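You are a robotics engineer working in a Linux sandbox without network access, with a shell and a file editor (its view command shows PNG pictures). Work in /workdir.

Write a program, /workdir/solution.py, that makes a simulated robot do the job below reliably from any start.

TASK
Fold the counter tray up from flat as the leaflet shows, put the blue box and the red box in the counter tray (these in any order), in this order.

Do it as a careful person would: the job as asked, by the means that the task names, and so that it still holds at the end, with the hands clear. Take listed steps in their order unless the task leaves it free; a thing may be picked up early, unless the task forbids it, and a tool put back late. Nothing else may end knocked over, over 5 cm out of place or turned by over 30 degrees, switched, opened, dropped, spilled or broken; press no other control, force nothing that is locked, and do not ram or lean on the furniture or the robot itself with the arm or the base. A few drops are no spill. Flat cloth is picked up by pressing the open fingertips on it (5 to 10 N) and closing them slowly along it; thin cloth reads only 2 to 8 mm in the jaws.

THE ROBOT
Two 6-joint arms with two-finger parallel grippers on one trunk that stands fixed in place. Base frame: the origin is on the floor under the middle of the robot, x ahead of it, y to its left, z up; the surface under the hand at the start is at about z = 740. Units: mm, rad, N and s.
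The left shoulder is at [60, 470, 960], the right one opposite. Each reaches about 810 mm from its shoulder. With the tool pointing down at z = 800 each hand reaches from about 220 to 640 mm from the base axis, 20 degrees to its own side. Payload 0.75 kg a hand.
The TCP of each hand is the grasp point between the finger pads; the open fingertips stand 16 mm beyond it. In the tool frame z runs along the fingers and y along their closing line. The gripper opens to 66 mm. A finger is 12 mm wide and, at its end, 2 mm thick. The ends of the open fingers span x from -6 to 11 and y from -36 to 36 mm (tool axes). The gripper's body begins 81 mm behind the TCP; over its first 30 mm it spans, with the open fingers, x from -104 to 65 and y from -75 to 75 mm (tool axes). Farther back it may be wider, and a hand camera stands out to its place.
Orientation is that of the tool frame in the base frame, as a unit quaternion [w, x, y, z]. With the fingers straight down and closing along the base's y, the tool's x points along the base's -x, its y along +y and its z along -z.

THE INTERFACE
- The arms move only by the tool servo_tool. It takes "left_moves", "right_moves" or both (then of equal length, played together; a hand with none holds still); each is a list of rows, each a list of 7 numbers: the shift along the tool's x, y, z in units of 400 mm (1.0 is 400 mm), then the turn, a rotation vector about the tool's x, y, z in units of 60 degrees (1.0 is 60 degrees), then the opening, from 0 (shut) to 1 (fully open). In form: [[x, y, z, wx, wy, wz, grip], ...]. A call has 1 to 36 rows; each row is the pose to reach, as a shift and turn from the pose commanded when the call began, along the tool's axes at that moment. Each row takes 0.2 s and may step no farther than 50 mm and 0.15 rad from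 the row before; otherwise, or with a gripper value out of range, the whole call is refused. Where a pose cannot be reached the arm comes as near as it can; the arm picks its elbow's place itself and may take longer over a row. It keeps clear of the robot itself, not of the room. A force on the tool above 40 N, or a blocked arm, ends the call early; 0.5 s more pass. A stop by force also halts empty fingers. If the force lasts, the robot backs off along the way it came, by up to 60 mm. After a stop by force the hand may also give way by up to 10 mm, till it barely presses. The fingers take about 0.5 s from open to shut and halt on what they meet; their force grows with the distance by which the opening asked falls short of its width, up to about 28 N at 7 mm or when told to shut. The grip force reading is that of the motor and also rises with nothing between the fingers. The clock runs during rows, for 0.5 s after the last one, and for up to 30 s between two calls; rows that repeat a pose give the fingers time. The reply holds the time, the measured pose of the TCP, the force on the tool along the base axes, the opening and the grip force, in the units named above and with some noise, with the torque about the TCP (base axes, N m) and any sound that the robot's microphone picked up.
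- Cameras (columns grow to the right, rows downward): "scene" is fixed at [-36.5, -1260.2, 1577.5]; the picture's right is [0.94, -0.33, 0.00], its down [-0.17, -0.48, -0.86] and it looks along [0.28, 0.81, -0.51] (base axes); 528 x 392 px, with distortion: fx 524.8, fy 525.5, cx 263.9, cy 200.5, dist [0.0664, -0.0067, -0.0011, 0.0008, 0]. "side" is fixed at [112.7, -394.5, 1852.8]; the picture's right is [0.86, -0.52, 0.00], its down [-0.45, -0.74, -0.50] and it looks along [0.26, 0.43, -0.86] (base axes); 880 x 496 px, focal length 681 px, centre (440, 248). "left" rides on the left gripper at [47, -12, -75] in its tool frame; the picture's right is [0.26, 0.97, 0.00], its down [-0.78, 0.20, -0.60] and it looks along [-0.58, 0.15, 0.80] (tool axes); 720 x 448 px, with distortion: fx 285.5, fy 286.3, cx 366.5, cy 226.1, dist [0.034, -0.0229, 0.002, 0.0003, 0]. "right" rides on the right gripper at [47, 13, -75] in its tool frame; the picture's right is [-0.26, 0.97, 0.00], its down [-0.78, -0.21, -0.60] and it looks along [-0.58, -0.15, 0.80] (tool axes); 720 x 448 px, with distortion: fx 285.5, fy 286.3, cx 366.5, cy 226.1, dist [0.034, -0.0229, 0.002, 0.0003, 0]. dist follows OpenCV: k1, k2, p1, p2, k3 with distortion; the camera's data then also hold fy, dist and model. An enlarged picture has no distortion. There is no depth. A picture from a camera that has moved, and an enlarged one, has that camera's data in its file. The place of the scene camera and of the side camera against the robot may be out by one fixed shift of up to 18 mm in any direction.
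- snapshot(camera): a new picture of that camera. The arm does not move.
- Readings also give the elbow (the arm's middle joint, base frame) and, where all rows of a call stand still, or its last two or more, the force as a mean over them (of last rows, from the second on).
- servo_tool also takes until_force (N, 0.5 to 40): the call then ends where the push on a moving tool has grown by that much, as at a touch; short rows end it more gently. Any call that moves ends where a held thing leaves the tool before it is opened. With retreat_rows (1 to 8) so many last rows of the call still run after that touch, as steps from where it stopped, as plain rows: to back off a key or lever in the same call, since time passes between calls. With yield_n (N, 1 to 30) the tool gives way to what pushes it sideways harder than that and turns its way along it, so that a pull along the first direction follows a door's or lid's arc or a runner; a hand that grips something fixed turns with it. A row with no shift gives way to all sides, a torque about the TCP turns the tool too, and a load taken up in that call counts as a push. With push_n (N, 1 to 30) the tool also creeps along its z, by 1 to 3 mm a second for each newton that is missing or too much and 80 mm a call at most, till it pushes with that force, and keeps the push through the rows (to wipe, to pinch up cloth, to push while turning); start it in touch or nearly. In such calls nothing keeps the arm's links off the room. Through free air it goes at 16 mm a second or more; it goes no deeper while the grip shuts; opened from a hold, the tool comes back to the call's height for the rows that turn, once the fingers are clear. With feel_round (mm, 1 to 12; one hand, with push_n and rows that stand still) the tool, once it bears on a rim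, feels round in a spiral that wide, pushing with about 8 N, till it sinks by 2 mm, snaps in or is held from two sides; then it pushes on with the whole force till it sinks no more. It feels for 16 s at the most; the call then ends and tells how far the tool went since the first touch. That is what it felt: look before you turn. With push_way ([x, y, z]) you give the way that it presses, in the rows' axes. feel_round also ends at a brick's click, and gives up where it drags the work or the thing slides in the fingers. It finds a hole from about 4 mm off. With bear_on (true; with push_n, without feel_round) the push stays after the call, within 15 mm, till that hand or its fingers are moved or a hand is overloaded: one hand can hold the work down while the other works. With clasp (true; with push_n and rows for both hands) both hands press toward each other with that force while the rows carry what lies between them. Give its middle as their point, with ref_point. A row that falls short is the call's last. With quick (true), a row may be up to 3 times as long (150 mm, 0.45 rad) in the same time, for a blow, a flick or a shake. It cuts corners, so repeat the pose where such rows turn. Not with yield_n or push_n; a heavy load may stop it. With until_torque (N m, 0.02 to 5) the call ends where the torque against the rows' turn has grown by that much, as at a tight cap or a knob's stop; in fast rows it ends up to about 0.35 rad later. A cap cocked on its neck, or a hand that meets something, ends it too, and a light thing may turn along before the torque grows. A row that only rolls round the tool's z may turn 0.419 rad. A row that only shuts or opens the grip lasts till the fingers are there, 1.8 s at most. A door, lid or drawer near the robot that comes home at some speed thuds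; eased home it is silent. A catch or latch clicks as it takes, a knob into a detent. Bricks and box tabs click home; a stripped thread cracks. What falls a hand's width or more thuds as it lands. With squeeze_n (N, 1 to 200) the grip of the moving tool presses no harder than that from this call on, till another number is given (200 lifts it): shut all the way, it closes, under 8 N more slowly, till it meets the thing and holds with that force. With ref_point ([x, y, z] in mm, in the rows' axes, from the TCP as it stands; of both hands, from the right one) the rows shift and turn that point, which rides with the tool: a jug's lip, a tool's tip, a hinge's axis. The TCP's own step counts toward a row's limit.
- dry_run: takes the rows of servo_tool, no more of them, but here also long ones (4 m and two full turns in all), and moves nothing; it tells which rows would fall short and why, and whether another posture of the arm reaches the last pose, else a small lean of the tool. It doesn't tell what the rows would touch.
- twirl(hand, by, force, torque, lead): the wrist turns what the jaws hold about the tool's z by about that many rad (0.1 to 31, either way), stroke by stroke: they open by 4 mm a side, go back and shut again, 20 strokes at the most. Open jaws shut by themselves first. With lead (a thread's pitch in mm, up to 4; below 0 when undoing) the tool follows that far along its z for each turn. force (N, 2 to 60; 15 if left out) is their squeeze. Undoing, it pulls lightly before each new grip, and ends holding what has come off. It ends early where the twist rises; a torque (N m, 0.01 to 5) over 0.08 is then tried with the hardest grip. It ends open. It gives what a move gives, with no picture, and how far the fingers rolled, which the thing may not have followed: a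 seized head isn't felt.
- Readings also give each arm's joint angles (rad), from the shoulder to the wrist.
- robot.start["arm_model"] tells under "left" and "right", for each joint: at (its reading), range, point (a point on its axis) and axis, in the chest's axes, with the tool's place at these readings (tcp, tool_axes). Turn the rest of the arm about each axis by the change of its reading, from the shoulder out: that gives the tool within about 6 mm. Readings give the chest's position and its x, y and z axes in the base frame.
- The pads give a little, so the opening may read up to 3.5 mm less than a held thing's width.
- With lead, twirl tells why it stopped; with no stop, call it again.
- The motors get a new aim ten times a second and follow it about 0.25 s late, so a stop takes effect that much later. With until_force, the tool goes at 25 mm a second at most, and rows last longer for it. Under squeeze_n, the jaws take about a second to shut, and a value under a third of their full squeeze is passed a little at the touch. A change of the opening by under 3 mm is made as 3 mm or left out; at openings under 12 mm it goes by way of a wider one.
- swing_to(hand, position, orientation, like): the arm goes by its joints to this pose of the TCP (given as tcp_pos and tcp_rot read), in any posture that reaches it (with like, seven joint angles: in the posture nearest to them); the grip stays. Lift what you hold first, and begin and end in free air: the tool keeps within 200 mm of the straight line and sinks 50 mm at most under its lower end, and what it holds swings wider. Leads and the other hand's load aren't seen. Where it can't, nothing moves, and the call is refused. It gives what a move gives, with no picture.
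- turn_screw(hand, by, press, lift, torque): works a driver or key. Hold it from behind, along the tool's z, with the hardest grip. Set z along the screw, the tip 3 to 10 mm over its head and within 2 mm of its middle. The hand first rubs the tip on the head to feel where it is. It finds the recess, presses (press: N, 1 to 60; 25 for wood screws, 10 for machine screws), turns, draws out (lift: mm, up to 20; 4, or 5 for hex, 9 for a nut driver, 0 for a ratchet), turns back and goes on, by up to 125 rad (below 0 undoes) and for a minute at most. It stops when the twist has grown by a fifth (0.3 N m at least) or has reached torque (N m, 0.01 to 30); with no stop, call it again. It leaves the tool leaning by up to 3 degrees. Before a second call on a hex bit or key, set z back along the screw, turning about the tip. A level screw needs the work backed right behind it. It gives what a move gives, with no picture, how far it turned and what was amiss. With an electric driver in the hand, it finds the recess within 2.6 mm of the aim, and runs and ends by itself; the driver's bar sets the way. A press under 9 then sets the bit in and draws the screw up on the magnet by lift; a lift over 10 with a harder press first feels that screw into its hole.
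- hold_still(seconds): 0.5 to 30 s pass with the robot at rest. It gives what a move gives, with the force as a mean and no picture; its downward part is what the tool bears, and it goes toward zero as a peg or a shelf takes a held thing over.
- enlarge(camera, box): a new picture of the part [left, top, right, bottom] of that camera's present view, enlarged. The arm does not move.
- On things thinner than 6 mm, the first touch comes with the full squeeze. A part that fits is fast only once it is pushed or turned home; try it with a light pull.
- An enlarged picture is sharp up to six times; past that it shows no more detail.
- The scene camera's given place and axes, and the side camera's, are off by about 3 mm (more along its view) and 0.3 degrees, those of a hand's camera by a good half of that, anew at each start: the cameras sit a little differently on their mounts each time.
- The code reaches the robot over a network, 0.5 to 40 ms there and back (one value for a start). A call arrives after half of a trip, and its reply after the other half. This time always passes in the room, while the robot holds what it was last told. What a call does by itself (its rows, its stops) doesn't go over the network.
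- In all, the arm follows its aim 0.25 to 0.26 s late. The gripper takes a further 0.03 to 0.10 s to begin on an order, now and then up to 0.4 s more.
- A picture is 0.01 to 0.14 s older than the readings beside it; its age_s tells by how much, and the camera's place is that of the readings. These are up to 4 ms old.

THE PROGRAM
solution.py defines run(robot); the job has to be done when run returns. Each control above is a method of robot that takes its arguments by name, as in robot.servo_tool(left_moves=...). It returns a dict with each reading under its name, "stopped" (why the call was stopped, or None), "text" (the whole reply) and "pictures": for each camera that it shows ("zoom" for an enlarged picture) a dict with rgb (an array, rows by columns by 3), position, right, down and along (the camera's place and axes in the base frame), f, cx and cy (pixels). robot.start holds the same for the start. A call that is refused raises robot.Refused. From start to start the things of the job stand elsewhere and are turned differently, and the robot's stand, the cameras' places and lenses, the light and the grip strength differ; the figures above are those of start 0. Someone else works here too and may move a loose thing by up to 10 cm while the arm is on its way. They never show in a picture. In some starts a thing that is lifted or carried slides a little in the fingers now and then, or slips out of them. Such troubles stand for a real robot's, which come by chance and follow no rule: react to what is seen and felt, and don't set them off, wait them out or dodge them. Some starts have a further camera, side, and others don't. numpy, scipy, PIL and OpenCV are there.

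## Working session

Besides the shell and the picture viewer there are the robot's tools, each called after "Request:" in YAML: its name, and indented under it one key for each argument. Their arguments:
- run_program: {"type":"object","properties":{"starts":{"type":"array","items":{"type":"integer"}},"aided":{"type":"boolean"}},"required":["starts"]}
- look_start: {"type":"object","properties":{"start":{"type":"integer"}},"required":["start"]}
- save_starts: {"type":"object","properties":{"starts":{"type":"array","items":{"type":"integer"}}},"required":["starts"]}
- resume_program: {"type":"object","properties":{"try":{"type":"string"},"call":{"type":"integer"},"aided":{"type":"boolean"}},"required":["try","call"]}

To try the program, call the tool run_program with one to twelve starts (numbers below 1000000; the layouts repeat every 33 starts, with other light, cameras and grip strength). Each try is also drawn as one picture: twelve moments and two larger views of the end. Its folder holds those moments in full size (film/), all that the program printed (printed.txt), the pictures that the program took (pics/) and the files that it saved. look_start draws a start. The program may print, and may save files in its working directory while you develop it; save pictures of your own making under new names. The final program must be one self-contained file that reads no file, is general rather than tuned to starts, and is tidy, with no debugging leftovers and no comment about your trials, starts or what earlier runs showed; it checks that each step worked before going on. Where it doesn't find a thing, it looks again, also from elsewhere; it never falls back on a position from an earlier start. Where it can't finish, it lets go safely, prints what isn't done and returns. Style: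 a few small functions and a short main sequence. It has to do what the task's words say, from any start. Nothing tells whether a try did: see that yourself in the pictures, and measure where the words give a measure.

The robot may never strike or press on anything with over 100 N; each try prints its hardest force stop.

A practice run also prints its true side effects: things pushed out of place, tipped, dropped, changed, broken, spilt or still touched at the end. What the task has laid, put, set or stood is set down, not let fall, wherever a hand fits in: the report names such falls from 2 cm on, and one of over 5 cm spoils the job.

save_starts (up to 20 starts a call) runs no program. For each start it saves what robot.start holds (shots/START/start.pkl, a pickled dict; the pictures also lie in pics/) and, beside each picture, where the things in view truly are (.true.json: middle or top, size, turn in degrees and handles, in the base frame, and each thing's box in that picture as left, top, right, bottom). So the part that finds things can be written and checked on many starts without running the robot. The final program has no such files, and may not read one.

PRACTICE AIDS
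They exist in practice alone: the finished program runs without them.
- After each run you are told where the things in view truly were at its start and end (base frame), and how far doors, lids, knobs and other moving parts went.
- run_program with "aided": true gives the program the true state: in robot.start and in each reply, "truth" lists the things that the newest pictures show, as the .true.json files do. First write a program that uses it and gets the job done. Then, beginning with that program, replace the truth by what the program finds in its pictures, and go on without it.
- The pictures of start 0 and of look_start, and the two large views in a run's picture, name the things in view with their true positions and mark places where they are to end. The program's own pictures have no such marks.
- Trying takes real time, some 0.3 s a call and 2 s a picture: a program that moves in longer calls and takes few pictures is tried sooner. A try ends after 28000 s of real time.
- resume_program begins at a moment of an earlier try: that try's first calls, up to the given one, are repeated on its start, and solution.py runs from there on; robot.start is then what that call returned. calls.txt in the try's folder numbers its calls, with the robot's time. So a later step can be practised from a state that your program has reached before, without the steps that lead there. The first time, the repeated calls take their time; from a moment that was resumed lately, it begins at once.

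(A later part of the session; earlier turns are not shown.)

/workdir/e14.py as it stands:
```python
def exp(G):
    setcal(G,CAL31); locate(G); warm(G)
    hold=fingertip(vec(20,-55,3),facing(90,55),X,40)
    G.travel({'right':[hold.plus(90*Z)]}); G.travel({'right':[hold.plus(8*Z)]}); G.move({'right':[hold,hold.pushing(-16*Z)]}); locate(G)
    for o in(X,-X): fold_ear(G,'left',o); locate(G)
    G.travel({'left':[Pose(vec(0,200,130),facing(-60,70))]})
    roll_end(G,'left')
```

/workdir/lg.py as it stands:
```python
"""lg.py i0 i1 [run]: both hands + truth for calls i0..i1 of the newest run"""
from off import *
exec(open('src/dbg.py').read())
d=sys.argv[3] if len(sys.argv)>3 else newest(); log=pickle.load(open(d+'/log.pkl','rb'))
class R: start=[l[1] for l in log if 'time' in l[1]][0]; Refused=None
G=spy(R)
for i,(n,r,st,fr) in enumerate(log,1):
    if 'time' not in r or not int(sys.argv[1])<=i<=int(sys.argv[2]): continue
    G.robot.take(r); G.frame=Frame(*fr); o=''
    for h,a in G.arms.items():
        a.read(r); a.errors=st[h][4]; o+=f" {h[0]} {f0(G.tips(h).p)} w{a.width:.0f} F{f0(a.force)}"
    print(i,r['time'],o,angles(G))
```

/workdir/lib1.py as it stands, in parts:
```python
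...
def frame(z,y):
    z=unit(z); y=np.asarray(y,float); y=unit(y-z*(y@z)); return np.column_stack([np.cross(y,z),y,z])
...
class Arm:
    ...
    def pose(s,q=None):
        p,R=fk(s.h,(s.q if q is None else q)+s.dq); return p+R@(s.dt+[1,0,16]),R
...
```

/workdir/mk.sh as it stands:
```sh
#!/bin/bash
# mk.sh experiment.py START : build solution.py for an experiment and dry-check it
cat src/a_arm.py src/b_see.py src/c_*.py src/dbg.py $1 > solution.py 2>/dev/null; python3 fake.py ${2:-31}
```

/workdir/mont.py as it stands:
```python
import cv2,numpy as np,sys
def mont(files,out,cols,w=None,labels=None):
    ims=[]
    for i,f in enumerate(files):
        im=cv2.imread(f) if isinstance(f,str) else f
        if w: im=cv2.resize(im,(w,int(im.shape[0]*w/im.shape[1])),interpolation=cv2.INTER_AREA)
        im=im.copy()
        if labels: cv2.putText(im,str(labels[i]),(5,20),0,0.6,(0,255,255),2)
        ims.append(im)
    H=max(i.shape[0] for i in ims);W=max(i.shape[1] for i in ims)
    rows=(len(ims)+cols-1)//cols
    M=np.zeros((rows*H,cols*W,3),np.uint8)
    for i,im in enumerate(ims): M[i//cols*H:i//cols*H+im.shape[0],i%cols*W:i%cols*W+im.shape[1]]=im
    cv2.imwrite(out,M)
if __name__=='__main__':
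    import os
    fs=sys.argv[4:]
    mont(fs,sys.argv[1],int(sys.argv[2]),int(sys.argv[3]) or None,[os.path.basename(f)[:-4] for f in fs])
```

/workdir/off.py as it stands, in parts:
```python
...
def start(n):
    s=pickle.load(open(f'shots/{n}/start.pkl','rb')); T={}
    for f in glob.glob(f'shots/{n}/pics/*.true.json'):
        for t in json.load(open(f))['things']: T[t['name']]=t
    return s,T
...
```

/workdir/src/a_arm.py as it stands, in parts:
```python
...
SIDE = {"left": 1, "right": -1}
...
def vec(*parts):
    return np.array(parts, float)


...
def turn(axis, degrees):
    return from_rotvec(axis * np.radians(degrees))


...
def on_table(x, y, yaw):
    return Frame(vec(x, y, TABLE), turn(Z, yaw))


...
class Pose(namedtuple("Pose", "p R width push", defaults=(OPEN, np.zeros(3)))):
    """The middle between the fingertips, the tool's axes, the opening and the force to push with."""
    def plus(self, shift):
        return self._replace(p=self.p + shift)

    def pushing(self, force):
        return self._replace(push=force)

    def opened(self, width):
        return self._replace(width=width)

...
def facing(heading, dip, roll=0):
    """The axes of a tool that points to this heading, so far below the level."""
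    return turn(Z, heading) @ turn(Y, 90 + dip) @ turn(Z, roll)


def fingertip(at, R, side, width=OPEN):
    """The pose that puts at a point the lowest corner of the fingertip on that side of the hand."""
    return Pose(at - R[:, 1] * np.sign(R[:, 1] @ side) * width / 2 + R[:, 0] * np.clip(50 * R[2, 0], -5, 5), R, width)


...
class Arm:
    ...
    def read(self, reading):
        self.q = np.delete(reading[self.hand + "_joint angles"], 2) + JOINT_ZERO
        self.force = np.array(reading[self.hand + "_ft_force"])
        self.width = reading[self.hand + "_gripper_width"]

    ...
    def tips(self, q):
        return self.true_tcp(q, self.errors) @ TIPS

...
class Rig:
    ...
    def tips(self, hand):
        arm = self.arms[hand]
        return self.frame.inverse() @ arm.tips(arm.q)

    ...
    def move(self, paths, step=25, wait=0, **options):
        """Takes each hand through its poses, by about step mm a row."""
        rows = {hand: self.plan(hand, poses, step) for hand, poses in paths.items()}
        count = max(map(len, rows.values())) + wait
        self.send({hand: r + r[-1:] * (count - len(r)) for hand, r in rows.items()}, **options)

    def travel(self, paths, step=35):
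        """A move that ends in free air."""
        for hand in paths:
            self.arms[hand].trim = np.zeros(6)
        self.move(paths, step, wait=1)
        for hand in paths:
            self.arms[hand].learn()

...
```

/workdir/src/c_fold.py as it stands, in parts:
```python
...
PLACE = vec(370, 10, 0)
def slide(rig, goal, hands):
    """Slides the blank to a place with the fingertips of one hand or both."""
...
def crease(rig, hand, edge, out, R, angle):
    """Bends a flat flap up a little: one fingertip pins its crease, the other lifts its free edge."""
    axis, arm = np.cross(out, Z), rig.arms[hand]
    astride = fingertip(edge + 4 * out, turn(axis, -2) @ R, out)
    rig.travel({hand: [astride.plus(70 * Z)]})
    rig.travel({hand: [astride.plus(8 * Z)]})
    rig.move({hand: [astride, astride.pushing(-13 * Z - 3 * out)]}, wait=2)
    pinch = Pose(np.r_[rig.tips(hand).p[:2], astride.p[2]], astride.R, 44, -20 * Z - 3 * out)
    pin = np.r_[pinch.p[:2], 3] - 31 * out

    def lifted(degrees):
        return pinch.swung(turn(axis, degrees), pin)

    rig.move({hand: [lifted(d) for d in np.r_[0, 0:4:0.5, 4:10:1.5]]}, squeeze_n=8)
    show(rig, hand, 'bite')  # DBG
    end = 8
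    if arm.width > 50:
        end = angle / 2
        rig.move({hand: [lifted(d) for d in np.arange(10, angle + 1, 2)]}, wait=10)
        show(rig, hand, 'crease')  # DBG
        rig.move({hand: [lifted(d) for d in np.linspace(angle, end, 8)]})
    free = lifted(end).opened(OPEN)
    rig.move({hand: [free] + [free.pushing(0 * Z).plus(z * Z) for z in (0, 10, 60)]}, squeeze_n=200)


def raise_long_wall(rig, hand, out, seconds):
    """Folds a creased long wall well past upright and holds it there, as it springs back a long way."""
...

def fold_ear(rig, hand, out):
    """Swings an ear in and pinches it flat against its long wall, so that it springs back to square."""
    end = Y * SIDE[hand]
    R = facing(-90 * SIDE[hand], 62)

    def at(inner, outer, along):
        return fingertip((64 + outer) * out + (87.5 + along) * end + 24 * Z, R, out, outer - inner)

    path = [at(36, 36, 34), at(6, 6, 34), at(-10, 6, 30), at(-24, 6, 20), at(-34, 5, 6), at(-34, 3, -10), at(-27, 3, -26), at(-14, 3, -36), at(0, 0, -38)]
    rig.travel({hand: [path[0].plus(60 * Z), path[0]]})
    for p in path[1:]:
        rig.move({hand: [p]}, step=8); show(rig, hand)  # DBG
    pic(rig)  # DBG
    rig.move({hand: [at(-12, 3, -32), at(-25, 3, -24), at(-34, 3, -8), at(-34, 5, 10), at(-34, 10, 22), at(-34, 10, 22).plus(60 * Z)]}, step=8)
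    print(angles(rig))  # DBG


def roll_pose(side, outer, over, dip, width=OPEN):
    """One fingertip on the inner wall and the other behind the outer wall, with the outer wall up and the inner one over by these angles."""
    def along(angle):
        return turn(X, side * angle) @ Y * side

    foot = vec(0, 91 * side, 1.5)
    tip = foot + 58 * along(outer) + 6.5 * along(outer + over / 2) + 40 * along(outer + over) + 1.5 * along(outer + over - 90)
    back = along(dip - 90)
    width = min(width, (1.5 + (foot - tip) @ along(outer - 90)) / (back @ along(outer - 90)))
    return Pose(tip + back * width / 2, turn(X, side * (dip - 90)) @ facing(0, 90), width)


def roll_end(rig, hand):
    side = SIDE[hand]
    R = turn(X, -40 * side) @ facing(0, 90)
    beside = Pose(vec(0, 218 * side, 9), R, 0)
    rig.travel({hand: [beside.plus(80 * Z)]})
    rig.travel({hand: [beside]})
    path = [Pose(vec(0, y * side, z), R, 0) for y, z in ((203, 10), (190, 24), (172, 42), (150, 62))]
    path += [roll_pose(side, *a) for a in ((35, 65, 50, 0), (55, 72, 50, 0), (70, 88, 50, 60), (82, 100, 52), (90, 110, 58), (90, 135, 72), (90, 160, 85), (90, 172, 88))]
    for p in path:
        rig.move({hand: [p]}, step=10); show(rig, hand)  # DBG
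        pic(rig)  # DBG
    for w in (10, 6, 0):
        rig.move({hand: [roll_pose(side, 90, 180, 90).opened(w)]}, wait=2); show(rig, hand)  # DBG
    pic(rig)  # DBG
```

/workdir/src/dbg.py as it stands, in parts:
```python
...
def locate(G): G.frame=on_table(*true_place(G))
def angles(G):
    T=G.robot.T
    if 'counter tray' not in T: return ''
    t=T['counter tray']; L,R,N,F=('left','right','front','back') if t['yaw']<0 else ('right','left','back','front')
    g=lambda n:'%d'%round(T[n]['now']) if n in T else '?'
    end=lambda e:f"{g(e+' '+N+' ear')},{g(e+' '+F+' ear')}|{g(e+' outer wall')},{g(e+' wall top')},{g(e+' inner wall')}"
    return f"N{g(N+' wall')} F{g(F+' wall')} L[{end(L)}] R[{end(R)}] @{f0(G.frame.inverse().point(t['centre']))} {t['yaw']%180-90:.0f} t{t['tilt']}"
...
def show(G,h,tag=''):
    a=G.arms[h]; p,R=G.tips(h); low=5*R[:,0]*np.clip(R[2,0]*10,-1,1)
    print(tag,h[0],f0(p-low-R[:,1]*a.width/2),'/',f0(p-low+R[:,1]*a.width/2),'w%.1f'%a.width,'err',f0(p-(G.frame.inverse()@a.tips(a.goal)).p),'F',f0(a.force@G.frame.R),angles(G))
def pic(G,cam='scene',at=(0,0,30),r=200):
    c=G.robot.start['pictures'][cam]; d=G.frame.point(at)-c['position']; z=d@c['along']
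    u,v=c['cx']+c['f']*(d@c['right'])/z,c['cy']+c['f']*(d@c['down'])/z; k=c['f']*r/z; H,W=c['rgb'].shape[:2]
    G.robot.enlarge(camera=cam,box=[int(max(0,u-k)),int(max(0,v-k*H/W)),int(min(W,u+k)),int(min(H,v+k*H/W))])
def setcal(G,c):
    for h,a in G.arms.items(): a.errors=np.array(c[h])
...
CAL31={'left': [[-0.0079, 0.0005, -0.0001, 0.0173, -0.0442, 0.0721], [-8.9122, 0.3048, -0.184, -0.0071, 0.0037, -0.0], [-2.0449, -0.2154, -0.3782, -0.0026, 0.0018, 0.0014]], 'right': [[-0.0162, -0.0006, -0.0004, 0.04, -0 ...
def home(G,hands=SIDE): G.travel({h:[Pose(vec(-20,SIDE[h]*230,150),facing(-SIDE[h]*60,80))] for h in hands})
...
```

Request:
resume_program:
  try: "024_start31"
  call: 51
  aided: true

```text
start 31: the program crashed; ended at 264 s after 12 calls; force stops 1, the hardest at 40 N; side effects: tray right front ear is still touched; picture: runs/025_start31/film.png
truly, at the start (base frame, mm): counter tray middle [393.0, 17.0, 741.0], turned 85.0 degrees; blue box middle [496.0, 421.0, 761.0], turned 148.0 degrees; counter tray inside top [389.0, 17.0, 743.0], turned 85.0 degrees; red box middle [563.0, -255.0, 761.0], turned -28.0 degrees; long anchor bolt middle [357.0, -570.0, 798.0], turned -90.0 degrees; long anchor bolt middle [301.0, -570.0, 798.0], turned -90.0 degrees; long anchor bolt middle [413.0, -570.0, 798.0], turned -90.0 degrees; long anchor bolt middle [469.0, -570.0, 798.0], turned -90.0 degrees; long slit sleeve middle [357.0, -510.0, 786.0], turned -115.0 degrees; long slit sleeve middle [301.0, -510.0, 786.0], turned -80.0 degrees; drilled bolt holder middle [385.0, -540.0, 757.0], turned -90.0 degrees; long slit sleeve middle [413.0, -510.0, 786.0], turned -55.0 degrees; long slit sleeve middle [469.0, -510.0, 786.0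], turned -90.0 degrees; counter tray right inner wall middle [409.0, 200.0, 741.0], turned to 0.0 degrees (shut 90.0, open 0.0); counter tray right wall top middle [407.0, 169.0, 741.0], turned to 0.0 degrees (shut 90.0, open 0.0); counter tray right back ear middle [312.0, 140.0, 741.0], turned to 0.0 degrees (shut 90.0, open 0.0)
truly, at the end (base frame, mm): counter tray middle [371.0, 13.0, 742.0], turned 95.0 degrees; blue box middle [496.0, 421.0, 761.0], turned 148.0 degrees; counter tray inside top [367.0, 12.0, 743.0], turned 95.0 degrees; red box middle [563.0, -255.0, 761.0], turned -28.0 degrees; counter tray right front ear middle [422.0, 134.0, 769.0], turned to 3.7 degrees (shut 90.0, open 0.0); counter tray left outer wall middle [382.0, -107.0, 742.0], turned to 0.7 degrees (shut 90.0, open 0.0); counter tray front wall middle [434.0, 18.0, 771.0], turned to 90.8 degrees (shut 90.0, open 0.0); counter tray left front ear middle [446.0, -97.0, 769.0], turned to -0.9 degrees (shut 90.0, open 0.0); counter tray back wall middle [303.0, 6.0, 770.0], turned to 80.4 degrees (shut 90.0, open 0.0); counter tray left back ear middle [313.0, -109.0, 769.0], turned to -1.2 degrees (shut 90.0, open 0.0); counter tray left wall top middle [385.0, -139.0, 742.0], turned to 0.4 degrees (shut 90.0, open 0.0); counter tray right outer wall middle [360.0, 132.0, 742.0], turned to 0.0 degrees (shut 90.0, open 0.0); counter tray right wall top middle [357.0, 164.0, 742.0], turned to 1.1 degrees (shut 90.0, open 0.0); counter tray right inner wall middle [354.0, 192.0, 756.0], turned to 27.9 degrees (shut 90.0, open 0.0); counter tray left inner wall middle [388.0, -167.0, 756.0], turned to 27.8 degrees (shut 90.0, open 0.0); counter tray right back ear middle [291.0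, 121.0, 769.0], turned to -1.2 degrees (shut 90.0, open 0.0)
truly, parts that move: counter tray right inner wall turns from 90 (shut) to 0 (open) degrees: 0 at the start, 0 to 56.8 on the way, 27.9 at the end; counter tray right wall top turns from 90 (shut) to 0 (open) degrees: 0 at the start, 0 to 4.6 on the way, 1.1 at the end; counter tray right back ear turns from 90 (shut) to 0 (open) degrees: 0 at the start, -2.4 to 0 on the way, -1.2 at the end; counter tray left inner wall turns from 90 (shut) to 0 (open) degrees: 0 at the start, 0 to 56.8 on the way, 27.8 at the end; counter tray left wall top turns from 90 (shut) to 0 (open) degrees: 0 at the start, 0 to 4.6 on the way, 0.4 at the end; counter tray left outer wall turns from 90 (shut) to 0 (open) degrees: 0 at the start, -0.3 to 0.9 on the way, 0.7 at the end; counter tray right outer wall turns from 90 (shut) to 0 (open) degrees: 0 at the start, -3.8 to 0.1 on the way, 0 at the end; counter tray left back ear turns from 90 (shut) to 0 (open) degrees: 0 at the start, -2.4 to 0 on the way, -1.2 at the end
 l 71,121,26 / 71,121,26 w0.0 err 1,0,2 F 11,-5,-4 N81 F90 L[-1,10|0,0,28] R[-1,0|0,0,28] @0,0,1 -1 t0
 l 60,122,25 / 75,123,25 w15.6 err 6,5,1 F 12,-3,-4 N81 F101 L[-1,15|-1,1,28] R[-1,0|0,0,28] @0,0,2 -1 t0
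 l 53,119,26 / 82,120,27 w29.6 err 13,12,2 F 14,4,-2 N81 F109 L[-1,15|-4,2,28] R[-1,-4|1,0,28] @0,0,3 -1 t1
   >> stops so far: 1, the hardest at 40 N
   >> stopped in row 2 (right hand): the force on the tool passed its limit at 40 N (the readings are from after the stop); the commanded pose is now the measured one
Traceback (most recent call last):
  File "solution.py", line 570, in run
    try: exp(G)
         ~~~^^^
  File "solution.py", line 580, in exp
    for o in(X,-X): fold_ear(G,'left',o); locate(G)
                    ~~~~~~~~^^^^^^^^^^^^
  File "solution.py", line 494, in fold_ear
    rig.move({hand: [p]}, step=8); show(rig, hand)  # DBG
    ~~~~~~~~^^^^^^^^^^^^^^^^^^^^^
  File "solution.py", line 241, in move
    self.send({hand: r + r[-1:] * (count - len(r)) for hand, r in rows.items()}, **options)
    ~~~~~~~~~^^^^^^^^^^^^^^^^^^^^^^^^^^^^^^^^^^^^^^^^^^^^^^^^^^^^^^^^^^^^^^^^^^^^^^^^^^^^^^
  File "solution.py", line 260, in send
    self.servo(fine[first:first + 36], options)
    ~~~~~~~~~~^^^^^^^^^^^^^^^^^^^^^^^^^^^^^^^^^
  File "solution.py", line 276, in servo
    raise Failed("stopped: " + reply["stopped"])
<run_path>.Failed: stopped: stopped in row 2 (right hand): the force on the tool passed its limit at 40 N (the readings are from after the stop); the commanded pose is now the measured one
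```

```bash
cd /workdir && python3 lg.py 6 14 runs/025_start31 && ls runs/025_start31/film
```

```text
6 256.2  l -21,230,151 w66 F6,-4,-2 r -1,-51,14 w40 F-6,-7,4 N81 F78 L[-1,0|0,0,28] R[-1,0|0,0,28] @0,0,1 -1 t0
7 257.1  l -22,230,150 w66 F6,-4,-2 r -1,-50,7 w40 F-10,-10,25 N81 F78 L[-1,0|0,0,28] R[-1,0|0,0,28] @1,1,1 -1 t0
8 259.8  l 99,118,28 w0 F2,0,3 r -1,-51,8 w40 F-9,-12,25 N81 F78 L[-1,0|0,0,28] R[-1,0|0,0,28] @0,0,1 -1 t0
9 261.1  l 71,117,28 w0 F11,-5,-4 r -1,-51,8 w40 F-9,-11,26 N81 F90 L[-1,10|0,0,28] R[-1,0|0,0,28] @0,0,1 -1 t0
10 262.1  l 68,118,27 w16 F12,-3,-4 r -1,-51,8 w40 F-10,-12,29 N81 F101 L[-1,15|-1,1,28] R[-1,0|0,0,28] @0,0,2 -1 t0
11 263.0  l 68,115,29 w30 F14,3,-2 r -1,-51,8 w40 F-10,-13,30 N81 F109 L[-1,15|-4,2,28] R[-1,-4|1,0,28] @0,0,3 -1 t1
12 263.9  l 70,114,30 w40 F0,-1,1 r -1,-50,9 w40 F4,3,-1 N80 F92 L[-1,4|0,1,28] R[-1,-1|1,0,28] @-13,-3,2 5 t0
00_0s.png
01_13s.png
02_26s.png
03_39s.png
04_57s.png
05_69s.png
06_88s.png
07_102s.png
08_141s.png
09_207s.png
10_251s.png
11_264s.png
```

View /workdir/runs/025_start31/film.png

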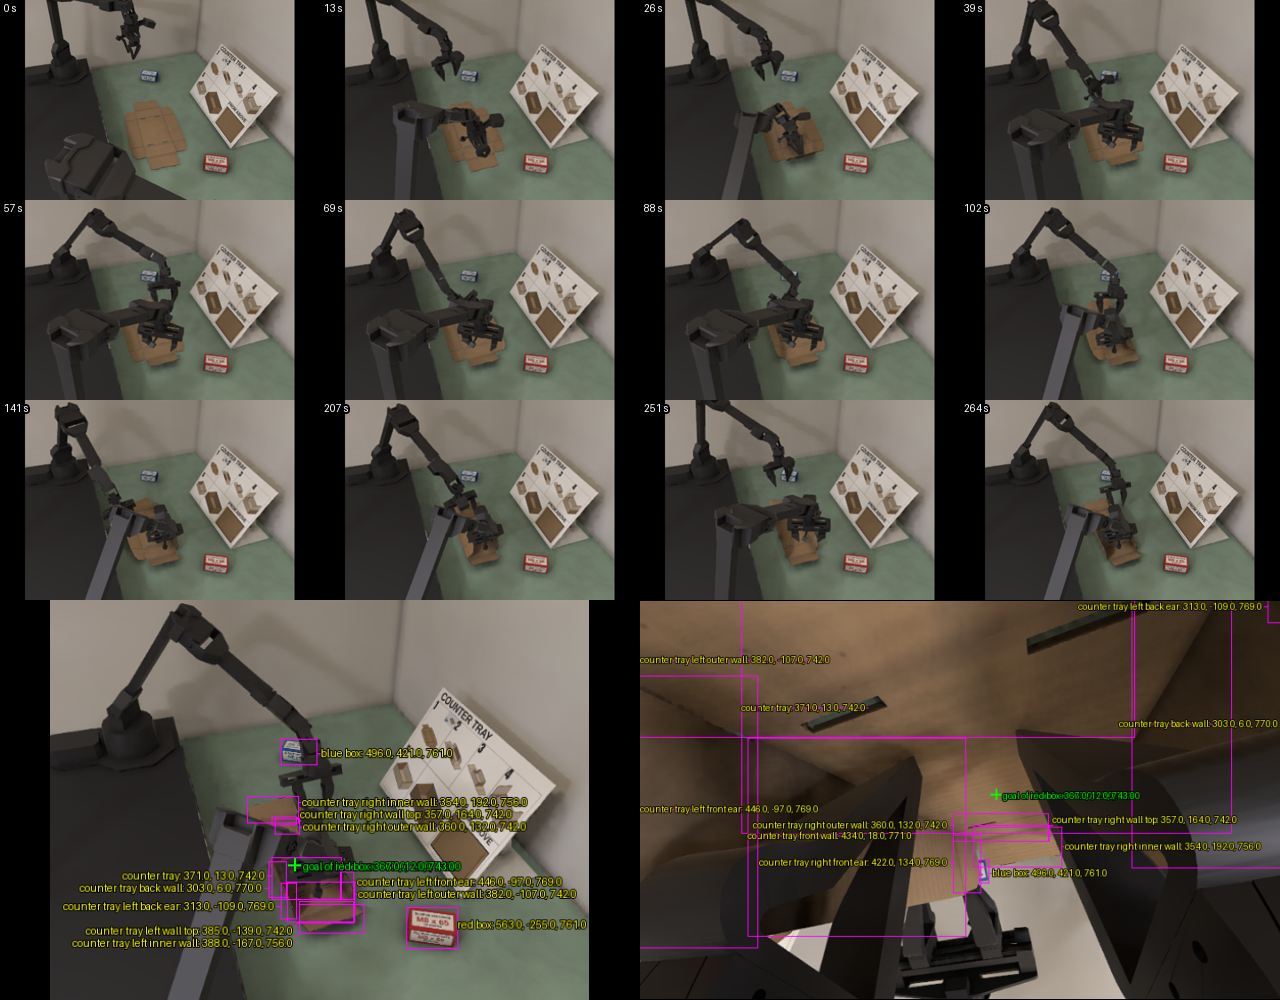

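```bash
cd /workdir
python3 - <<'EOF'
s=open('src/c_fold.py').read()
i=s.index('def fold_ear('); j=s.index('def roll_pose(')
s=s[:i]+'''def fold_ear(rig, hand, out):
    """Swings an ear in, low down, and pinches it flat against its long wall, so that it springs back to square."""
    end, axis = Y * SIDE[hand], np.cross(out, Z)
    up, inward = turn(axis, 82) @ out, turn(axis, 172) @ out

    def at(angle, finger, width, effort=1):
        along, ahead = (np.cos(a) * end + np.sin(a) * inward for a in np.radians([angle, angle + 90]))
        touch = 64 * out + 87.5 * end + 1.5 * Z + 12 * up + 44 * along - 1.5 * ahead
        R = turn(axis, -10 * (angle < 70)) @ facing(-90 * SIDE[hand], 62)
        width = width if finger > 0 else width - touch @ out
        middle = touch + 5 * R[:, 0] - R[:, 1] * np.sign(R[:, 1] @ out) * finger * width / 2
        return Pose(middle, R, width, effort * 0.03 * angle * ahead * (abs(end) if finger < 0 else 1))

    beside = at(0, 1, 40).plus(14 * out)
    swing = [at(angle, 1, 25) for angle in (0, 20, 40, 60, 80, 100)] + [at(100, 1, 0), at(84, 1, 0)]
    pinch = [at(angle, -1, behind) for angle, behind in ((84, 76), (105, 74), (125, 70), (145, 68), (162, 68), (175, 68))]
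    rig.travel({hand: [beside.plus(75 * Z)]})
    rig.travel({hand: [beside]})
    for p in swing + pinch:
        rig.move({hand: [p]}, step=8); show(rig, hand)  # DBG
    pic(rig)  # DBG
    free = at(75, -1, 80, 0)
    rig.move({hand: [pose.pushing(0 * Z) for pose in pinch[::-1]] + [free, free.plus(70 * Z)]}, step=8)
    print(angles(rig))  # DBG


'''+s[j:]
open('src/c_fold.py','w').write(s)
EOF
sed -i "s/G.move({'right':\[hold,hold.pushing(-16\*Z)\]})/G.move({'right':[hold]+[hold.pushing(-f*Z) for f in (13,13,13,7)]})/" e14.py; ./mk.sh e14.py
```

```text
calls 59
left [ 0.3  0.3  1.1 -0.   0.4 -2.2] [0.8 1.1 1.9 1.2 1.5 0.7]
right [-0.6  0.1  1.4 -0.1  0.5 -1.6] [0.8 1.  1.9 0.9 1.3 0.5]
```

Request:
resume_program:
  try: "024_start31"
  call: 51
  aided: true

```text
start 31: the program crashed; ended at 276 s after 23 calls; force stops 0; side effects: tray is still touched; tray front is still touched; picture: runs/026_start31/film.png
truly, at the start (base frame, mm): counter tray middle [393.0, 17.0, 741.0], turned 85.0 degrees; blue box middle [496.0, 421.0, 761.0], turned 148.0 degrees; counter tray inside top [389.0, 17.0, 743.0], turned 85.0 degrees; red box middle [563.0, -255.0, 761.0], turned -28.0 degrees; long anchor bolt middle [357.0, -570.0, 798.0], turned -90.0 degrees; long anchor bolt middle [301.0, -570.0, 798.0], turned -90.0 degrees; long anchor bolt middle [413.0, -570.0, 798.0], turned -90.0 degrees; long anchor bolt middle [469.0, -570.0, 798.0], turned -90.0 degrees; long slit sleeve middle [357.0, -510.0, 786.0], turned -115.0 degrees; long slit sleeve middle [301.0, -510.0, 786.0], turned -80.0 degrees; drilled bolt holder middle [385.0, -540.0, 757.0], turned -90.0 degrees; long slit sleeve middle [413.0, -510.0, 786.0], turned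 -55.0 degrees; long slit sleeve middle [469.0, -510.0, 786.0], turned -90.0 degrees; counter tray right inner wall middle [409.0, 200.0, 741.0], turned to 0.0 degrees (shut 90.0, open 0.0); counter tray right wall top middle [407.0, 169.0, 741.0], turned to 0.0 degrees (shut 90.0, open 0.0); counter tray right back ear middle [312.0, 140.0, 741.0], turned to 0.0 degrees (shut 90.0, open 0.0)
truly, at the end (base frame, mm): counter tray middle [384.0, 14.0, 741.0], turned 89.0 degrees; blue box middle [496.0, 421.0, 761.0], turned 148.0 degrees; counter tray inside top [380.0, 15.0, 743.0], turned 89.0 degrees; red box middle [563.0, -255.0, 761.0], turned -28.0 degrees; counter tray right front ear middle [433.0, 121.0, 771.0], turned to 43.9 degrees (shut 90.0, open 0.0); counter tray front wall middle [450.0, 13.0, 771.0], turned to 84.7 degrees (shut 90.0, open 0.0); counter tray left outer wall middle [381.0, -106.0, 742.0], turned to 0.0 degrees (shut 90.0, open 0.0); counter tray left front ear middle [447.0, -103.0, 769.0], turned to -0.0 degrees (shut 90.0, open 0.0); counter tray back wall middle [315.0, 16.0, 770.0], turned to 80.4 degrees (shut 90.0, open 0.0); counter tray left back ear middle [312.0, -100.0, 769.0], turned to -1.2 degrees (shut 90.0, open 0.0); counter tray right outer wall middle [387.0, 134.0, 742.0], turned to 0.0 degrees (shut 90.0, open 0.0); counter tray left wall top middle [380.0, -138.0, 742.0], turned to 0.4 degrees (shut 90.0, open 0.0); counter tray right wall top middle [388.0, 167.0, 742.0], turned to 0.0 degrees (shut 90.0, open 0.0); counter tray left inner wall middle [379.0, -166.0, 755.0], turned to 27.8 degrees (shut 90.0, open 0.0); counter tray right inner wall middle [388.0, 195.0, 755.0], turned to 27.8 degrees (shut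 90.0, open 0.0); counter tray right back ear middle [318.0, 132.0, 769.0], turned to -1.2 degrees (shut 90.0, open 0.0)
truly, parts that move: counter tray right inner wall turns from 90 (shut) to 0 (open) degrees: 0 at the start, 0 to 28 on the way, 27.8 at the end; counter tray right wall top turns from 90 (shut) to 0 (open) degrees: 0 at the start, 0 to 0 on the way, 0 at the end; counter tray right back ear turns from 90 (shut) to 0 (open) degrees: 0 at the start, -1.2 to 0 on the way, -1.2 at the end; counter tray left inner wall turns from 90 (shut) to 0 (open) degrees: 27.8 at the start, 27.8 to 27.8 on the way, 27.8 at the end; counter tray left wall top turns from 90 (shut) to 0 (open) degrees: 0.4 at the start, 0.4 to 0.4 on the way, 0.4 at the end; counter tray left back ear turns from 90 (shut) to 0 (open) degrees: -1.2 at the start, -1.2 to -1.2 on the way, -1.2 at the end; counter tray left outer wall turns from 90 (shut) to 0 (open) degrees: 0 at the start, 0 to 0 on the way, 0 at the end; counter tray left front ear turns from 90 (shut) to 0 (open) degrees: -0 at the start, -0 to -0 on the way, -0 at the end
 l 41,140,12 / 66,140,8 w25.2 err -1,-1,0 F 10,-4,-4 N81 F78 L[-1,3|0,0,28] R[-1,0|0,0,28] @0,1,1 -1 t0
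 l 27,138,15 / 52,138,11 w25.2 err 1,0,0 F 11,-5,-5 N81 F78 L[-1,20|0,0,28] R[-1,0|0,0,28] @0,1,1 -1 t0
 l 14,131,18 / 39,131,13 w25.2 err 1,0,1 F 10,-4,-4 N81 F78 L[-1,40|0,0,28] R[-1,0|0,0,28] @0,1,1 -1 t0
 l 4,119,18 / 28,119,14 w25.2 err 0,-1,0 F 11,-4,-5 N81 F78 L[-1,61|0,0,28] R[-1,0|0,0,28] @0,1,1 -1 t0
 l -3,105,14 / 23,105,14 w25.2 err 0,-1,-1 F 7,-4,-4 N81 F78 L[-1,80|0,0,28] R[-1,0|0,0,28] @0,1,1 -1 t0
 l -4,88,15 / 21,88,15 w25.2 err -1,-2,0 F -7,7,4 N81 F78 L[-1,100|0,0,28] R[-1,0|0,0,28] @0,1,1 -1 t0
 l 22,88,16 / 22,88,16 w0.0 err -1,-2,1 F -8,6,2 N81 F78 L[-1,101|0,0,28] R[-1,0|0,0,28] @0,1,1 -1 t0
 l 21,100,16 / 21,100,16 w0.0 err -1,-3,1 F 8,-7,-5 N81 F78 L[-1,87|0,0,28] R[-1,0|0,0,28] @0,1,1 -1 t0
 l 20,99,16 / 74,99,16 w53.2 err -2,-4,1 F -8,6,2 N81 F71 L[-1,52|0,0,28] R[-1,0|0,0,28] @1,1,1 -2 t0
 l 27,91,15 / 77,92,14 w50.4 err 4,5,0 F -8,12,4 N81 F73 L[-1,57|0,0,28] R[-1,0|0,0,28] @2,1,1 -2 t0
 l 42,84,16 / 83,86,16 w40.8 err 13,13,2 F -6,18,5 N80 F78 L[-1,52|0,0,28] R[-1,0|0,0,28] @6,-2,2 -5 t0
 l 42,62,14 / 71,62,15 w28.4 err 3,1,2 F -6,8,3 N80 F92 L[-1,52|0,0,28] R[-1,0|0,0,28] @3,-1,1 -3 t0
 l 52,55,12 / 69,55,12 w17.2 err 1,0,1 F -8,6,2 N80 F88 L[-1,52|0,0,28] R[-1,0|0,0,28] @1,-1,1 -2 t0
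 l 60,53,10 / 68,53,10 w8.4 err 0,0,0 F -8,7,3 N80 F85 L[-1,44|0,0,28] R[-1,0|0,0,28] @0,-1,1 -1 t0
Traceback (most recent call last):
  File "solution.py", line 579, in run
    try: exp(G)
         ~~~^^^
  File "solution.py", line 589, in exp
    for o in(X,-X): fold_ear(G,'left',o); locate(G)
                    ~~~~~~~~^^^^^^^^^^^^
  File "solution.py", line 503, in fold_ear
    pic(rig)  # DBG
    ~~~^^^^^
  File "solution.py", line 572, in pic
    c=G.robot.start['pictures'][cam]; d=G.frame.point(at)-c['position']; z=d@c['along']
      ~~~~~~~~~~~~~~~~~~~~~~~~~^^^^^
KeyError: 'scene'
```

```bash
cd /workdir
python3 - <<'EOF'
s=open('src/c_fold.py').read()
s=s.replace("effort * 0.03 * angle","effort * 0.02 * angle").replace("12 * up + 44 * along","12 * up + 41 * along")
s=s.replace('''    for p in swing + pinch:
        rig.move({hand: [p]}, step=8); show(rig, hand)  # DBG
''','''    rig.move({hand: swing}, step=7)
    rig.move({hand: pinch[:1]}, step=2); show(rig, hand)  # DBG
    for p in pinch[1:]:
        rig.move({hand: [p]}, step=5); show(rig, hand)  # DBG
''').replace("[at(100, 1, 0), at(84, 1, 0)]","[at(100, 1, 16), at(100, 1, 8), at(100, 1, 0), at(84, 1, 0)]")
open('src/c_fold.py','w').write(s)
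s=open('src/dbg.py').read()
s=s.replace("    c=G.robot.start['pictures'][cam];","    P=G.robot.start.setdefault('pictures',{})\n    if cam not in P: P[cam]=G.robot.snapshot(camera=cam)['pictures'][cam]\n    c=P[cam];")
s=s.replace("    try: exp(G)\n","    try: exp(G)\n    except Failed as e: print('FAILED',str(e)[:100])\n")
open('src/dbg.py','w').write(s)
EOF
./mk.sh e14.py
```

```text
calls 45
left [ 0.3  0.3  1.1 -0.   0.4 -2.2] [0.8 1.1 1.9 1.2 1.5 0.7]
right [-0.6  0.1  1.4 -0.1  0.5 -1.6] [0.8 1.  1.9 0.9 1.3 0.5]
```

Request:
resume_program:
  try: "024_start31"
  call: 51
  aided: true

```text
start 31: the program ran to its end; ended at 326 s after 61 calls; force stops 0; side effects: tray is still touched; tray right side is still touched; tray right inner is still touched; picture: runs/027_start31/film.png
truly, at the start (base frame, mm): counter tray middle [393.0, 17.0, 741.0], turned 85.0 degrees; blue box middle [496.0, 421.0, 761.0], turned 148.0 degrees; counter tray inside top [389.0, 17.0, 743.0], turned 85.0 degrees; red box middle [563.0, -255.0, 761.0], turned -28.0 degrees; long anchor bolt middle [357.0, -570.0, 798.0], turned -90.0 degrees; long anchor bolt middle [301.0, -570.0, 798.0], turned -90.0 degrees; long anchor bolt middle [413.0, -570.0, 798.0], turned -90.0 degrees; long anchor bolt middle [469.0, -570.0, 798.0], turned -90.0 degrees; long slit sleeve middle [357.0, -510.0, 786.0], turned -115.0 degrees; long slit sleeve middle [301.0, -510.0, 786.0], turned -80.0 degrees; drilled bolt holder middle [385.0, -540.0, 757.0], turned -90.0 degrees; long slit sleeve middle [413.0, -510.0, 786.0], turned -55.0 degrees; long slit sleeve middle [469.0, -510.0, 786.0], turned -90.0 degrees; counter tray right inner wall middle [409.0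, 200.0, 741.0], turned to 0.0 degrees (shut 90.0, open 0.0); counter tray right wall top middle [407.0, 169.0, 741.0], turned to 0.0 degrees (shut 90.0, open 0.0); counter tray right back ear middle [312.0, 140.0, 741.0], turned to 0.0 degrees (shut 90.0, open 0.0)
truly, at the end (base frame, mm): counter tray middle [388.0, 15.0, 741.0], turned 88.0 degrees; blue box middle [496.0, 421.0, 761.0], turned 148.0 degrees; counter tray inside top [384.0, 15.0, 743.0], turned 88.0 degrees; red box middle [563.0, -255.0, 761.0], turned -28.0 degrees; counter tray right inner wall middle [391.0, 99.0, 775.0], turned to 123.0 degrees (shut 90.0, open 0.0); counter tray right outer wall middle [391.0, 105.0, 771.0], turned to 90.5 degrees (shut 90.0, open 0.0); counter tray right wall top middle [391.0, 102.0, 801.0], turned to 55.8 degrees (shut 90.0, open 0.0); counter tray right front ear middle [431.0, 101.0, 773.0], turned to 90.0 degrees (shut 90.0, open 0.0); counter tray right back ear middle [352.0, 104.0, 773.0], turned to 90.0 degrees (shut 90.0, open 0.0); counter tray left outer wall middle [383.0, -105.0, 742.0], turned to 0.0 degrees (shut 90.0, open 0.0); counter tray front wall middle [456.0, 12.0, 770.0], turned to 82.1 degrees (shut 90.0, open 0.0); counter tray left front ear middle [451.0, -104.0, 769.0], turned to -0.0 degrees (shut 90.0, open 0.0); counter tray back wall middle [320.0, 18.0, 770.0], turned to 82.1 degrees (shut 90.0, open 0.0); counter tray left back ear middle [314.0, -98.0, 769.0], turned to -1.2 degrees (shut 90.0, open 0.0); counter tray left wall top middle [381.0, -137.0, 742.0], turned to 0.4 degrees (shut 90.0, open 0.0); counter tray left inner wall middle [380.0, -166.0, 755.0], turned to 27.8 degrees (shut 90.0, open 0.0)
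truly, parts that move: counter tray right inner wall turns from 90 (shut) to 0 (open) degrees: 0 at the start, 0 to 123 on the way, 123 at the end; counter tray right wall top turns from 90 (shut) to 0 (open) degrees: 0 at the start, 0 to 55.8 on the way, 55.8 at the end; counter tray right back ear turns from 90 (shut) to 0 (open) degrees: 0 at the start, -1.2 to 172 on the way, 90 at the end; counter tray left inner wall turns from 90 (shut) to 0 (open) degrees: 27.8 at the start, 27.8 to 27.8 on the way, 27.8 at the end; counter tray left wall top turns from 90 (shut) to 0 (open) degrees: 0.4 at the start, 0.4 to 0.4 on the way, 0.4 at the end; counter tray left back ear turns from 90 (shut) to 0 (open) degrees: -1.2 at the start, -1.2 to -1.2 on the way, -1.2 at the end; counter tray left outer wall turns from 90 (shut) to 0 (open) degrees: 0 at the start, 0 to 0 on the way, 0 at the end; counter tray left front ear turns from 90 (shut) to 0 (open) degrees: -0 at the start, -0 to -0 on the way, -0 at the end
[-1,133|0,0,28] R[-1,0|0,0,28] @6,-2,1 -4 t0
 l 58,62,11 / 72,62,12 w14.0 err 5,4,1 F -7,9,3 N80 F91 L[-1,161|0,0,28] R[-1,0|0,0,28] @3,-2,1 -3 t0
 l 63,59,10 / 70,59,10 w7.2 err 2,3,1 F -12,12,7 N80 F89 L[-1,172|0,0,28] R[-1,0|0,0,28] @3,-2,1 -2 t0
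N80 F78 L[-1,90|0,0,28] R[-1,0|0,0,28] @2,-1,1 -2 t0
 l -76,101,15 / -25,101,15 w50.8 err 0,-1,0 F 7,-5,-4 N80 F78 L[83,90|0,0,28] R[-1,0|0,0,28] @0,0,1 -2 t0
 l -73,87,15 / -25,87,16 w48.0 err 1,0,1 F -6,7,3 N80 F78 L[102,90|0,0,28] R[-1,0|0,0,28] @0,0,1 -2 t0
 l -69,73,15 / -31,73,15 w38.0 err 0,-1,1 F -5,6,4 N81 F78 L[124,90|0,0,28] R[-1,0|0,0,28] @0,0,1 -2 t0
 l -67,63,12 / -40,63,12 w27.2 err 1,0,0 F -5,6,4 N83 F78 L[144,90|0,0,28] R[-1,0|0,0,28] @1,0,1 -2 t0
 l -66,58,12 / -50,58,12 w16.0 err 2,0,1 F -4,6,4 N83 F78 L[162,90|0,0,28] R[-1,0|0,0,28] @1,0,1 -2 t0
 l -63,57,10 / -56,57,10 w7.6 err 5,1,0 F 6,-2,5 N89 F78 L[172,90|0,0,28] R[-1,0|0,0,28] @1,0,1 -2 t0
N78 F78 L[90,90|0,0,28] R[-1,0|0,0,28] @1,0,1 -2 t0
 l 0,203,10 / 0,203,10 w0.0 err 0,0,0 F -5,3,4 N78 F78 L[90,90|0,0,28] R[-1,0|0,0,28] @0,0,1 -2 t0
 l 0,192,23 / 0,192,23 w0.0 err 0,2,-1 F -3,3,-3 N78 F78 L[90,90|0,4,40] R[-1,0|0,0,28] @0,0,1 -2 t0
 l 1,174,41 / 1,174,41 w0.0 err 1,2,-1 F -1,4,-4 N78 F78 L[90,90|4,10,54] R[-1,0|0,0,28] @0,0,1 -2 t0
 l 1,153,61 / 1,153,61 w0.0 err 1,3,-1 F 0,4,-5 N78 F78 L[90,90|21,12,57] R[-1,0|0,0,28] @0,0,1 -2 t0
 l 0,138,79 / 0,138,79 w0.0 err 1,2,-1 F -2,2,-5 N78 F78 L[90,90|35,11,54] R[-1,0|0,0,28] @0,0,1 -2 t0
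 l 1,103,89 / 1,103,89 w0.0 err 1,1,0 F -7,6,4 N78 F78 L[90,90|60,11,53] R[-1,0|0,0,28] @0,0,1 -2 t0
 l 1,70,81 / 1,108,50 w48.8 err 1,-1,3 F -6,5,5 N78 F78 L[90,90|75,12,68] R[-1,0|0,0,28] @0,0,1 -2 t0
 l 1,55,66 / 1,96,34 w52.8 err 2,0,2 F -7,5,4 N78 F78 L[90,90|86,12,83] R[-1,0|0,0,28] @0,0,1 -2 t0
 l 1,47,53 / 1,92,25 w52.8 err 2,-1,2 F -5,4,5 N78 F78 L[91,91|91,12,96] R[-1,0|0,0,28] @0,0,1 -2 t0
 l 2,55,38 / 2,91,26 w38.4 err 2,-1,3 F -6,6,5 N78 F78 L[90,91|90,11,120] R[-1,0|0,0,28] @1,0,1 -2 t0
 l 2,62,32 / 1,91,29 w28.8 err 2,-5,8 F -6,7,8 N79 F79 L[90,90|90,26,119] R[-1,0|0,0,28] @1,0,1 -2 t0
 l 1,67,30 / 1,91,29 w24.0 err 2,-6,9 F -6,4,8 N80 F80 L[90,90|90,35,117] R[-1,0|0,0,28] @1,0,1 -2 t0
 l 1,71,29 / 1,91,29 w20.4 err 2,-7,10 F -6,5,9 N80 F81 L[90,90|90,41,117] R[-1,0|0,0,28] @1,0,1 -2 t0
 l 2,78,28 / 2,91,28 w12.4 err 2,-3,8 F -8,9,11 N82 F82 L[90,90|90,49,123] R[-1,0|0,0,28] @1,0,1 -2 t0
 l 2,82,27 / 2,90,27 w8.0 err 2,-2,8 F -2,3,9 N82 F82 L[90,90|90,56,123] R[-1,0|0,0,28] @1,0,1 -2 t0
```

```bash
cd /workdir
d=runs/027_start31/pics; ls $d | tr '\n' ' '; python3 mont.py v/a.png 3 420 $(ls $d/*zoom.png | sed -n '2p;5p;8p;10p;12p;15p')
```

```text
092_scene.json 092_scene.png 093_zoom.json 093_zoom.png 105_zoom.json 105_zoom.png 112_zoom.json 112_zoom.png 114_zoom.json 114_zoom.png 116_zoom.json 116_zoom.png 118_zoom.json 118_zoom.png 120_zoom.json 120_zoom.png 122_zoom.json 122_zoom.png 124_zoom.json 124_zoom.png 126_zoom.json 126_zoom.png 128_zoom.json 128_zoom.png 130_zoom.json 130_zoom.png 132_zoom.json 132_zoom.png 134_zoom.json 134_zoom.png 139_zoom.json 139_zoom.png 
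```

View /workdir/v/a.png

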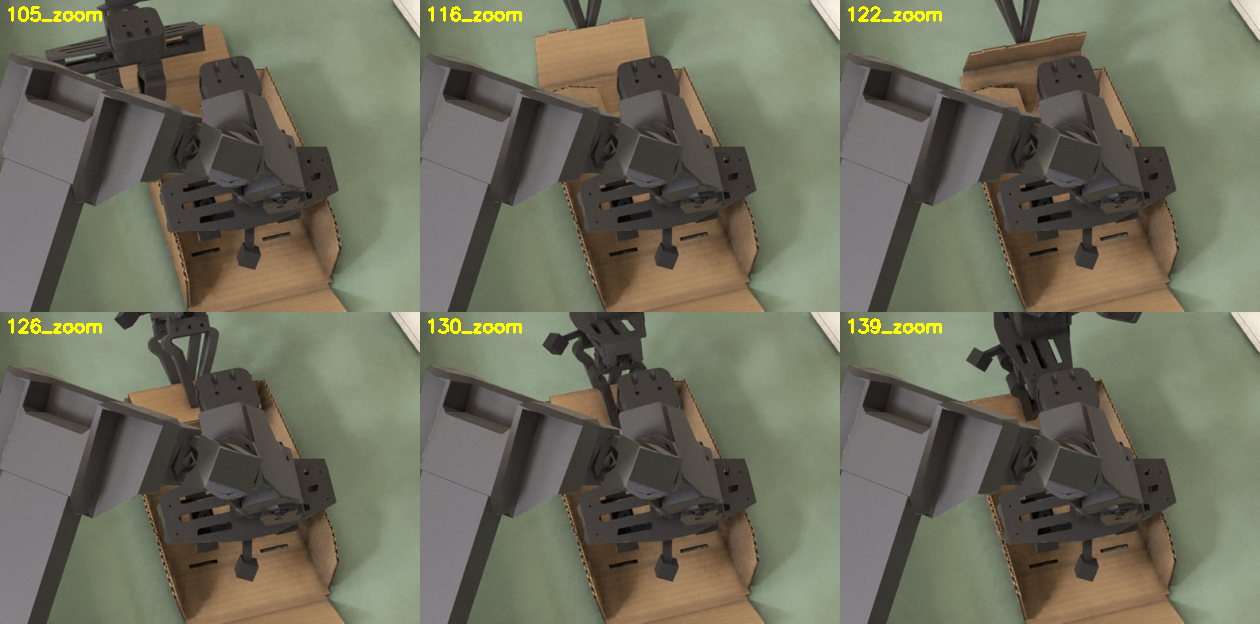

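```bash
cd /workdir && python3 - <<'EOF'
s=open('src/c_fold.py').read()
i=s.index("    astride = fingertip(edge + 4"); j=s.index("    def lifted(")
s=s[:i]+'''    beside = fingertip(edge + 7 * out, turn(axis, -5.5) @ R, out)
    rig.travel({hand: [beside.plus(70 * Z)]})
    rig.travel({hand: [beside.plus(6 * Z)]})
    rig.move({hand: [beside.pushing(-2 * Z), beside.plus(-11 * out).pushing(-2 * Z - 2 * out)]}, step=3, wait=1)
    show(rig, hand, 'edge')  # DBG
    reached = np.r_[(rig.tips(hand).p - beside.p)[:2], 0]
    astride = fingertip(edge + 7 * out + reached, turn(axis, -2.2) @ R, out)
    rig.move({hand: [astride.pushing(-force * Z - 2 * out) for force in (3, 3, 6, 10, 15, 20)]})
    pinch = astride.opened(44).pushing(-20 * Z - 3 * out)
    pin = np.r_[pinch.p[:2], 3] - 33 * out

'''+s[j:]
s=s.replace("np.arange(10, angle + 1, 2)]}, wait=10)","np.arange(10, angle + 1, 2)]}, wait=5, squeeze_n=11)")
s=s.replace('''    rig.move({hand: pinch[:1]}, step=2); show(rig, hand)  # DBG
    for p in pinch[1:]:
        rig.move({hand: [p]}, step=5); show(rig, hand)  # DBG
    pic(rig)  # DBG
''','''    rig.move({hand: pinch[:1]}, step=2)
    rig.move({hand: pinch[1:]}, step=5, wait=4)
    show(rig, hand, 'ear')  # DBG
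''')
s=s.replace('''    for p in path:
        rig.move({hand: [p]}, step=10); show(rig, hand)  # DBG
        pic(rig)  # DBG
''','''    for p in path:
        rig.move({hand: [p]}, step=10); print(angles(rig).split()[2 if side > 0 else 3], end='')  # DBG
''').replace("    pic(rig)  # DBG\n","")
open('src/c_fold.py','w').write(s)
EOF
cat > e15.py <<'EOF'
def exp(G):
    setcal(G,CAL31); locate(G)
    G.travel({h:[Pose(vec(-20,s*230,200),facing(-s*45,90))] for h,s in SIDE.items()})
    slide(G,on_table(*PLACE),SIDE); locate(G); print(G.frame.p)
    crease(G,'right',-210.3*Y,-Y,facing(0,72),50); locate(G); home(G,['right'])
    crease(G,'left',210.3*Y,Y,facing(0,72),50); locate(G)
    for o in(X,-X):
        crease(G,'left',121.3*o+70*Y,o,facing(-90,68),38); locate(G)
    home(G,['left'])
    for o in(X,-X):
        raise_long_wall(G,'left',o,[25]); locate(G)
    hold=fingertip(vec(20,-55,3),facing(90,55),X,40)
    G.travel({'right':[hold.plus(90*Z)]}); G.travel({'right':[hold.plus(8*Z)]}); G.move({'right':[hold]+[hold.pushing(-f*Z) for f in (13,13,13,7)]}); locate(G)
    for o in(X,-X): fold_ear(G,'left',o); locate(G)
    G.travel({'left':[Pose(vec(0,200,130),facing(-60,70))]})
    roll_end(G,'left')
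EOF
./mk.sh e15.py
```

```text
calls 75
left [ 0.3  0.2  0.4 -0.5  0.4 -2.2] [1.1 1.4 1.9 1.2 1.5 1. ]
right [-0.6  0.   1.4 -0.5  0.4 -1.7] [0.9 1.  1.9 1.  1.3 1.4]!! joint jump 31 left [ 0.6  1.1  0.8  0.5  1.4 -1.2] [ 0.6  1.3  0.4  0.5  1.5 -1.1]
```

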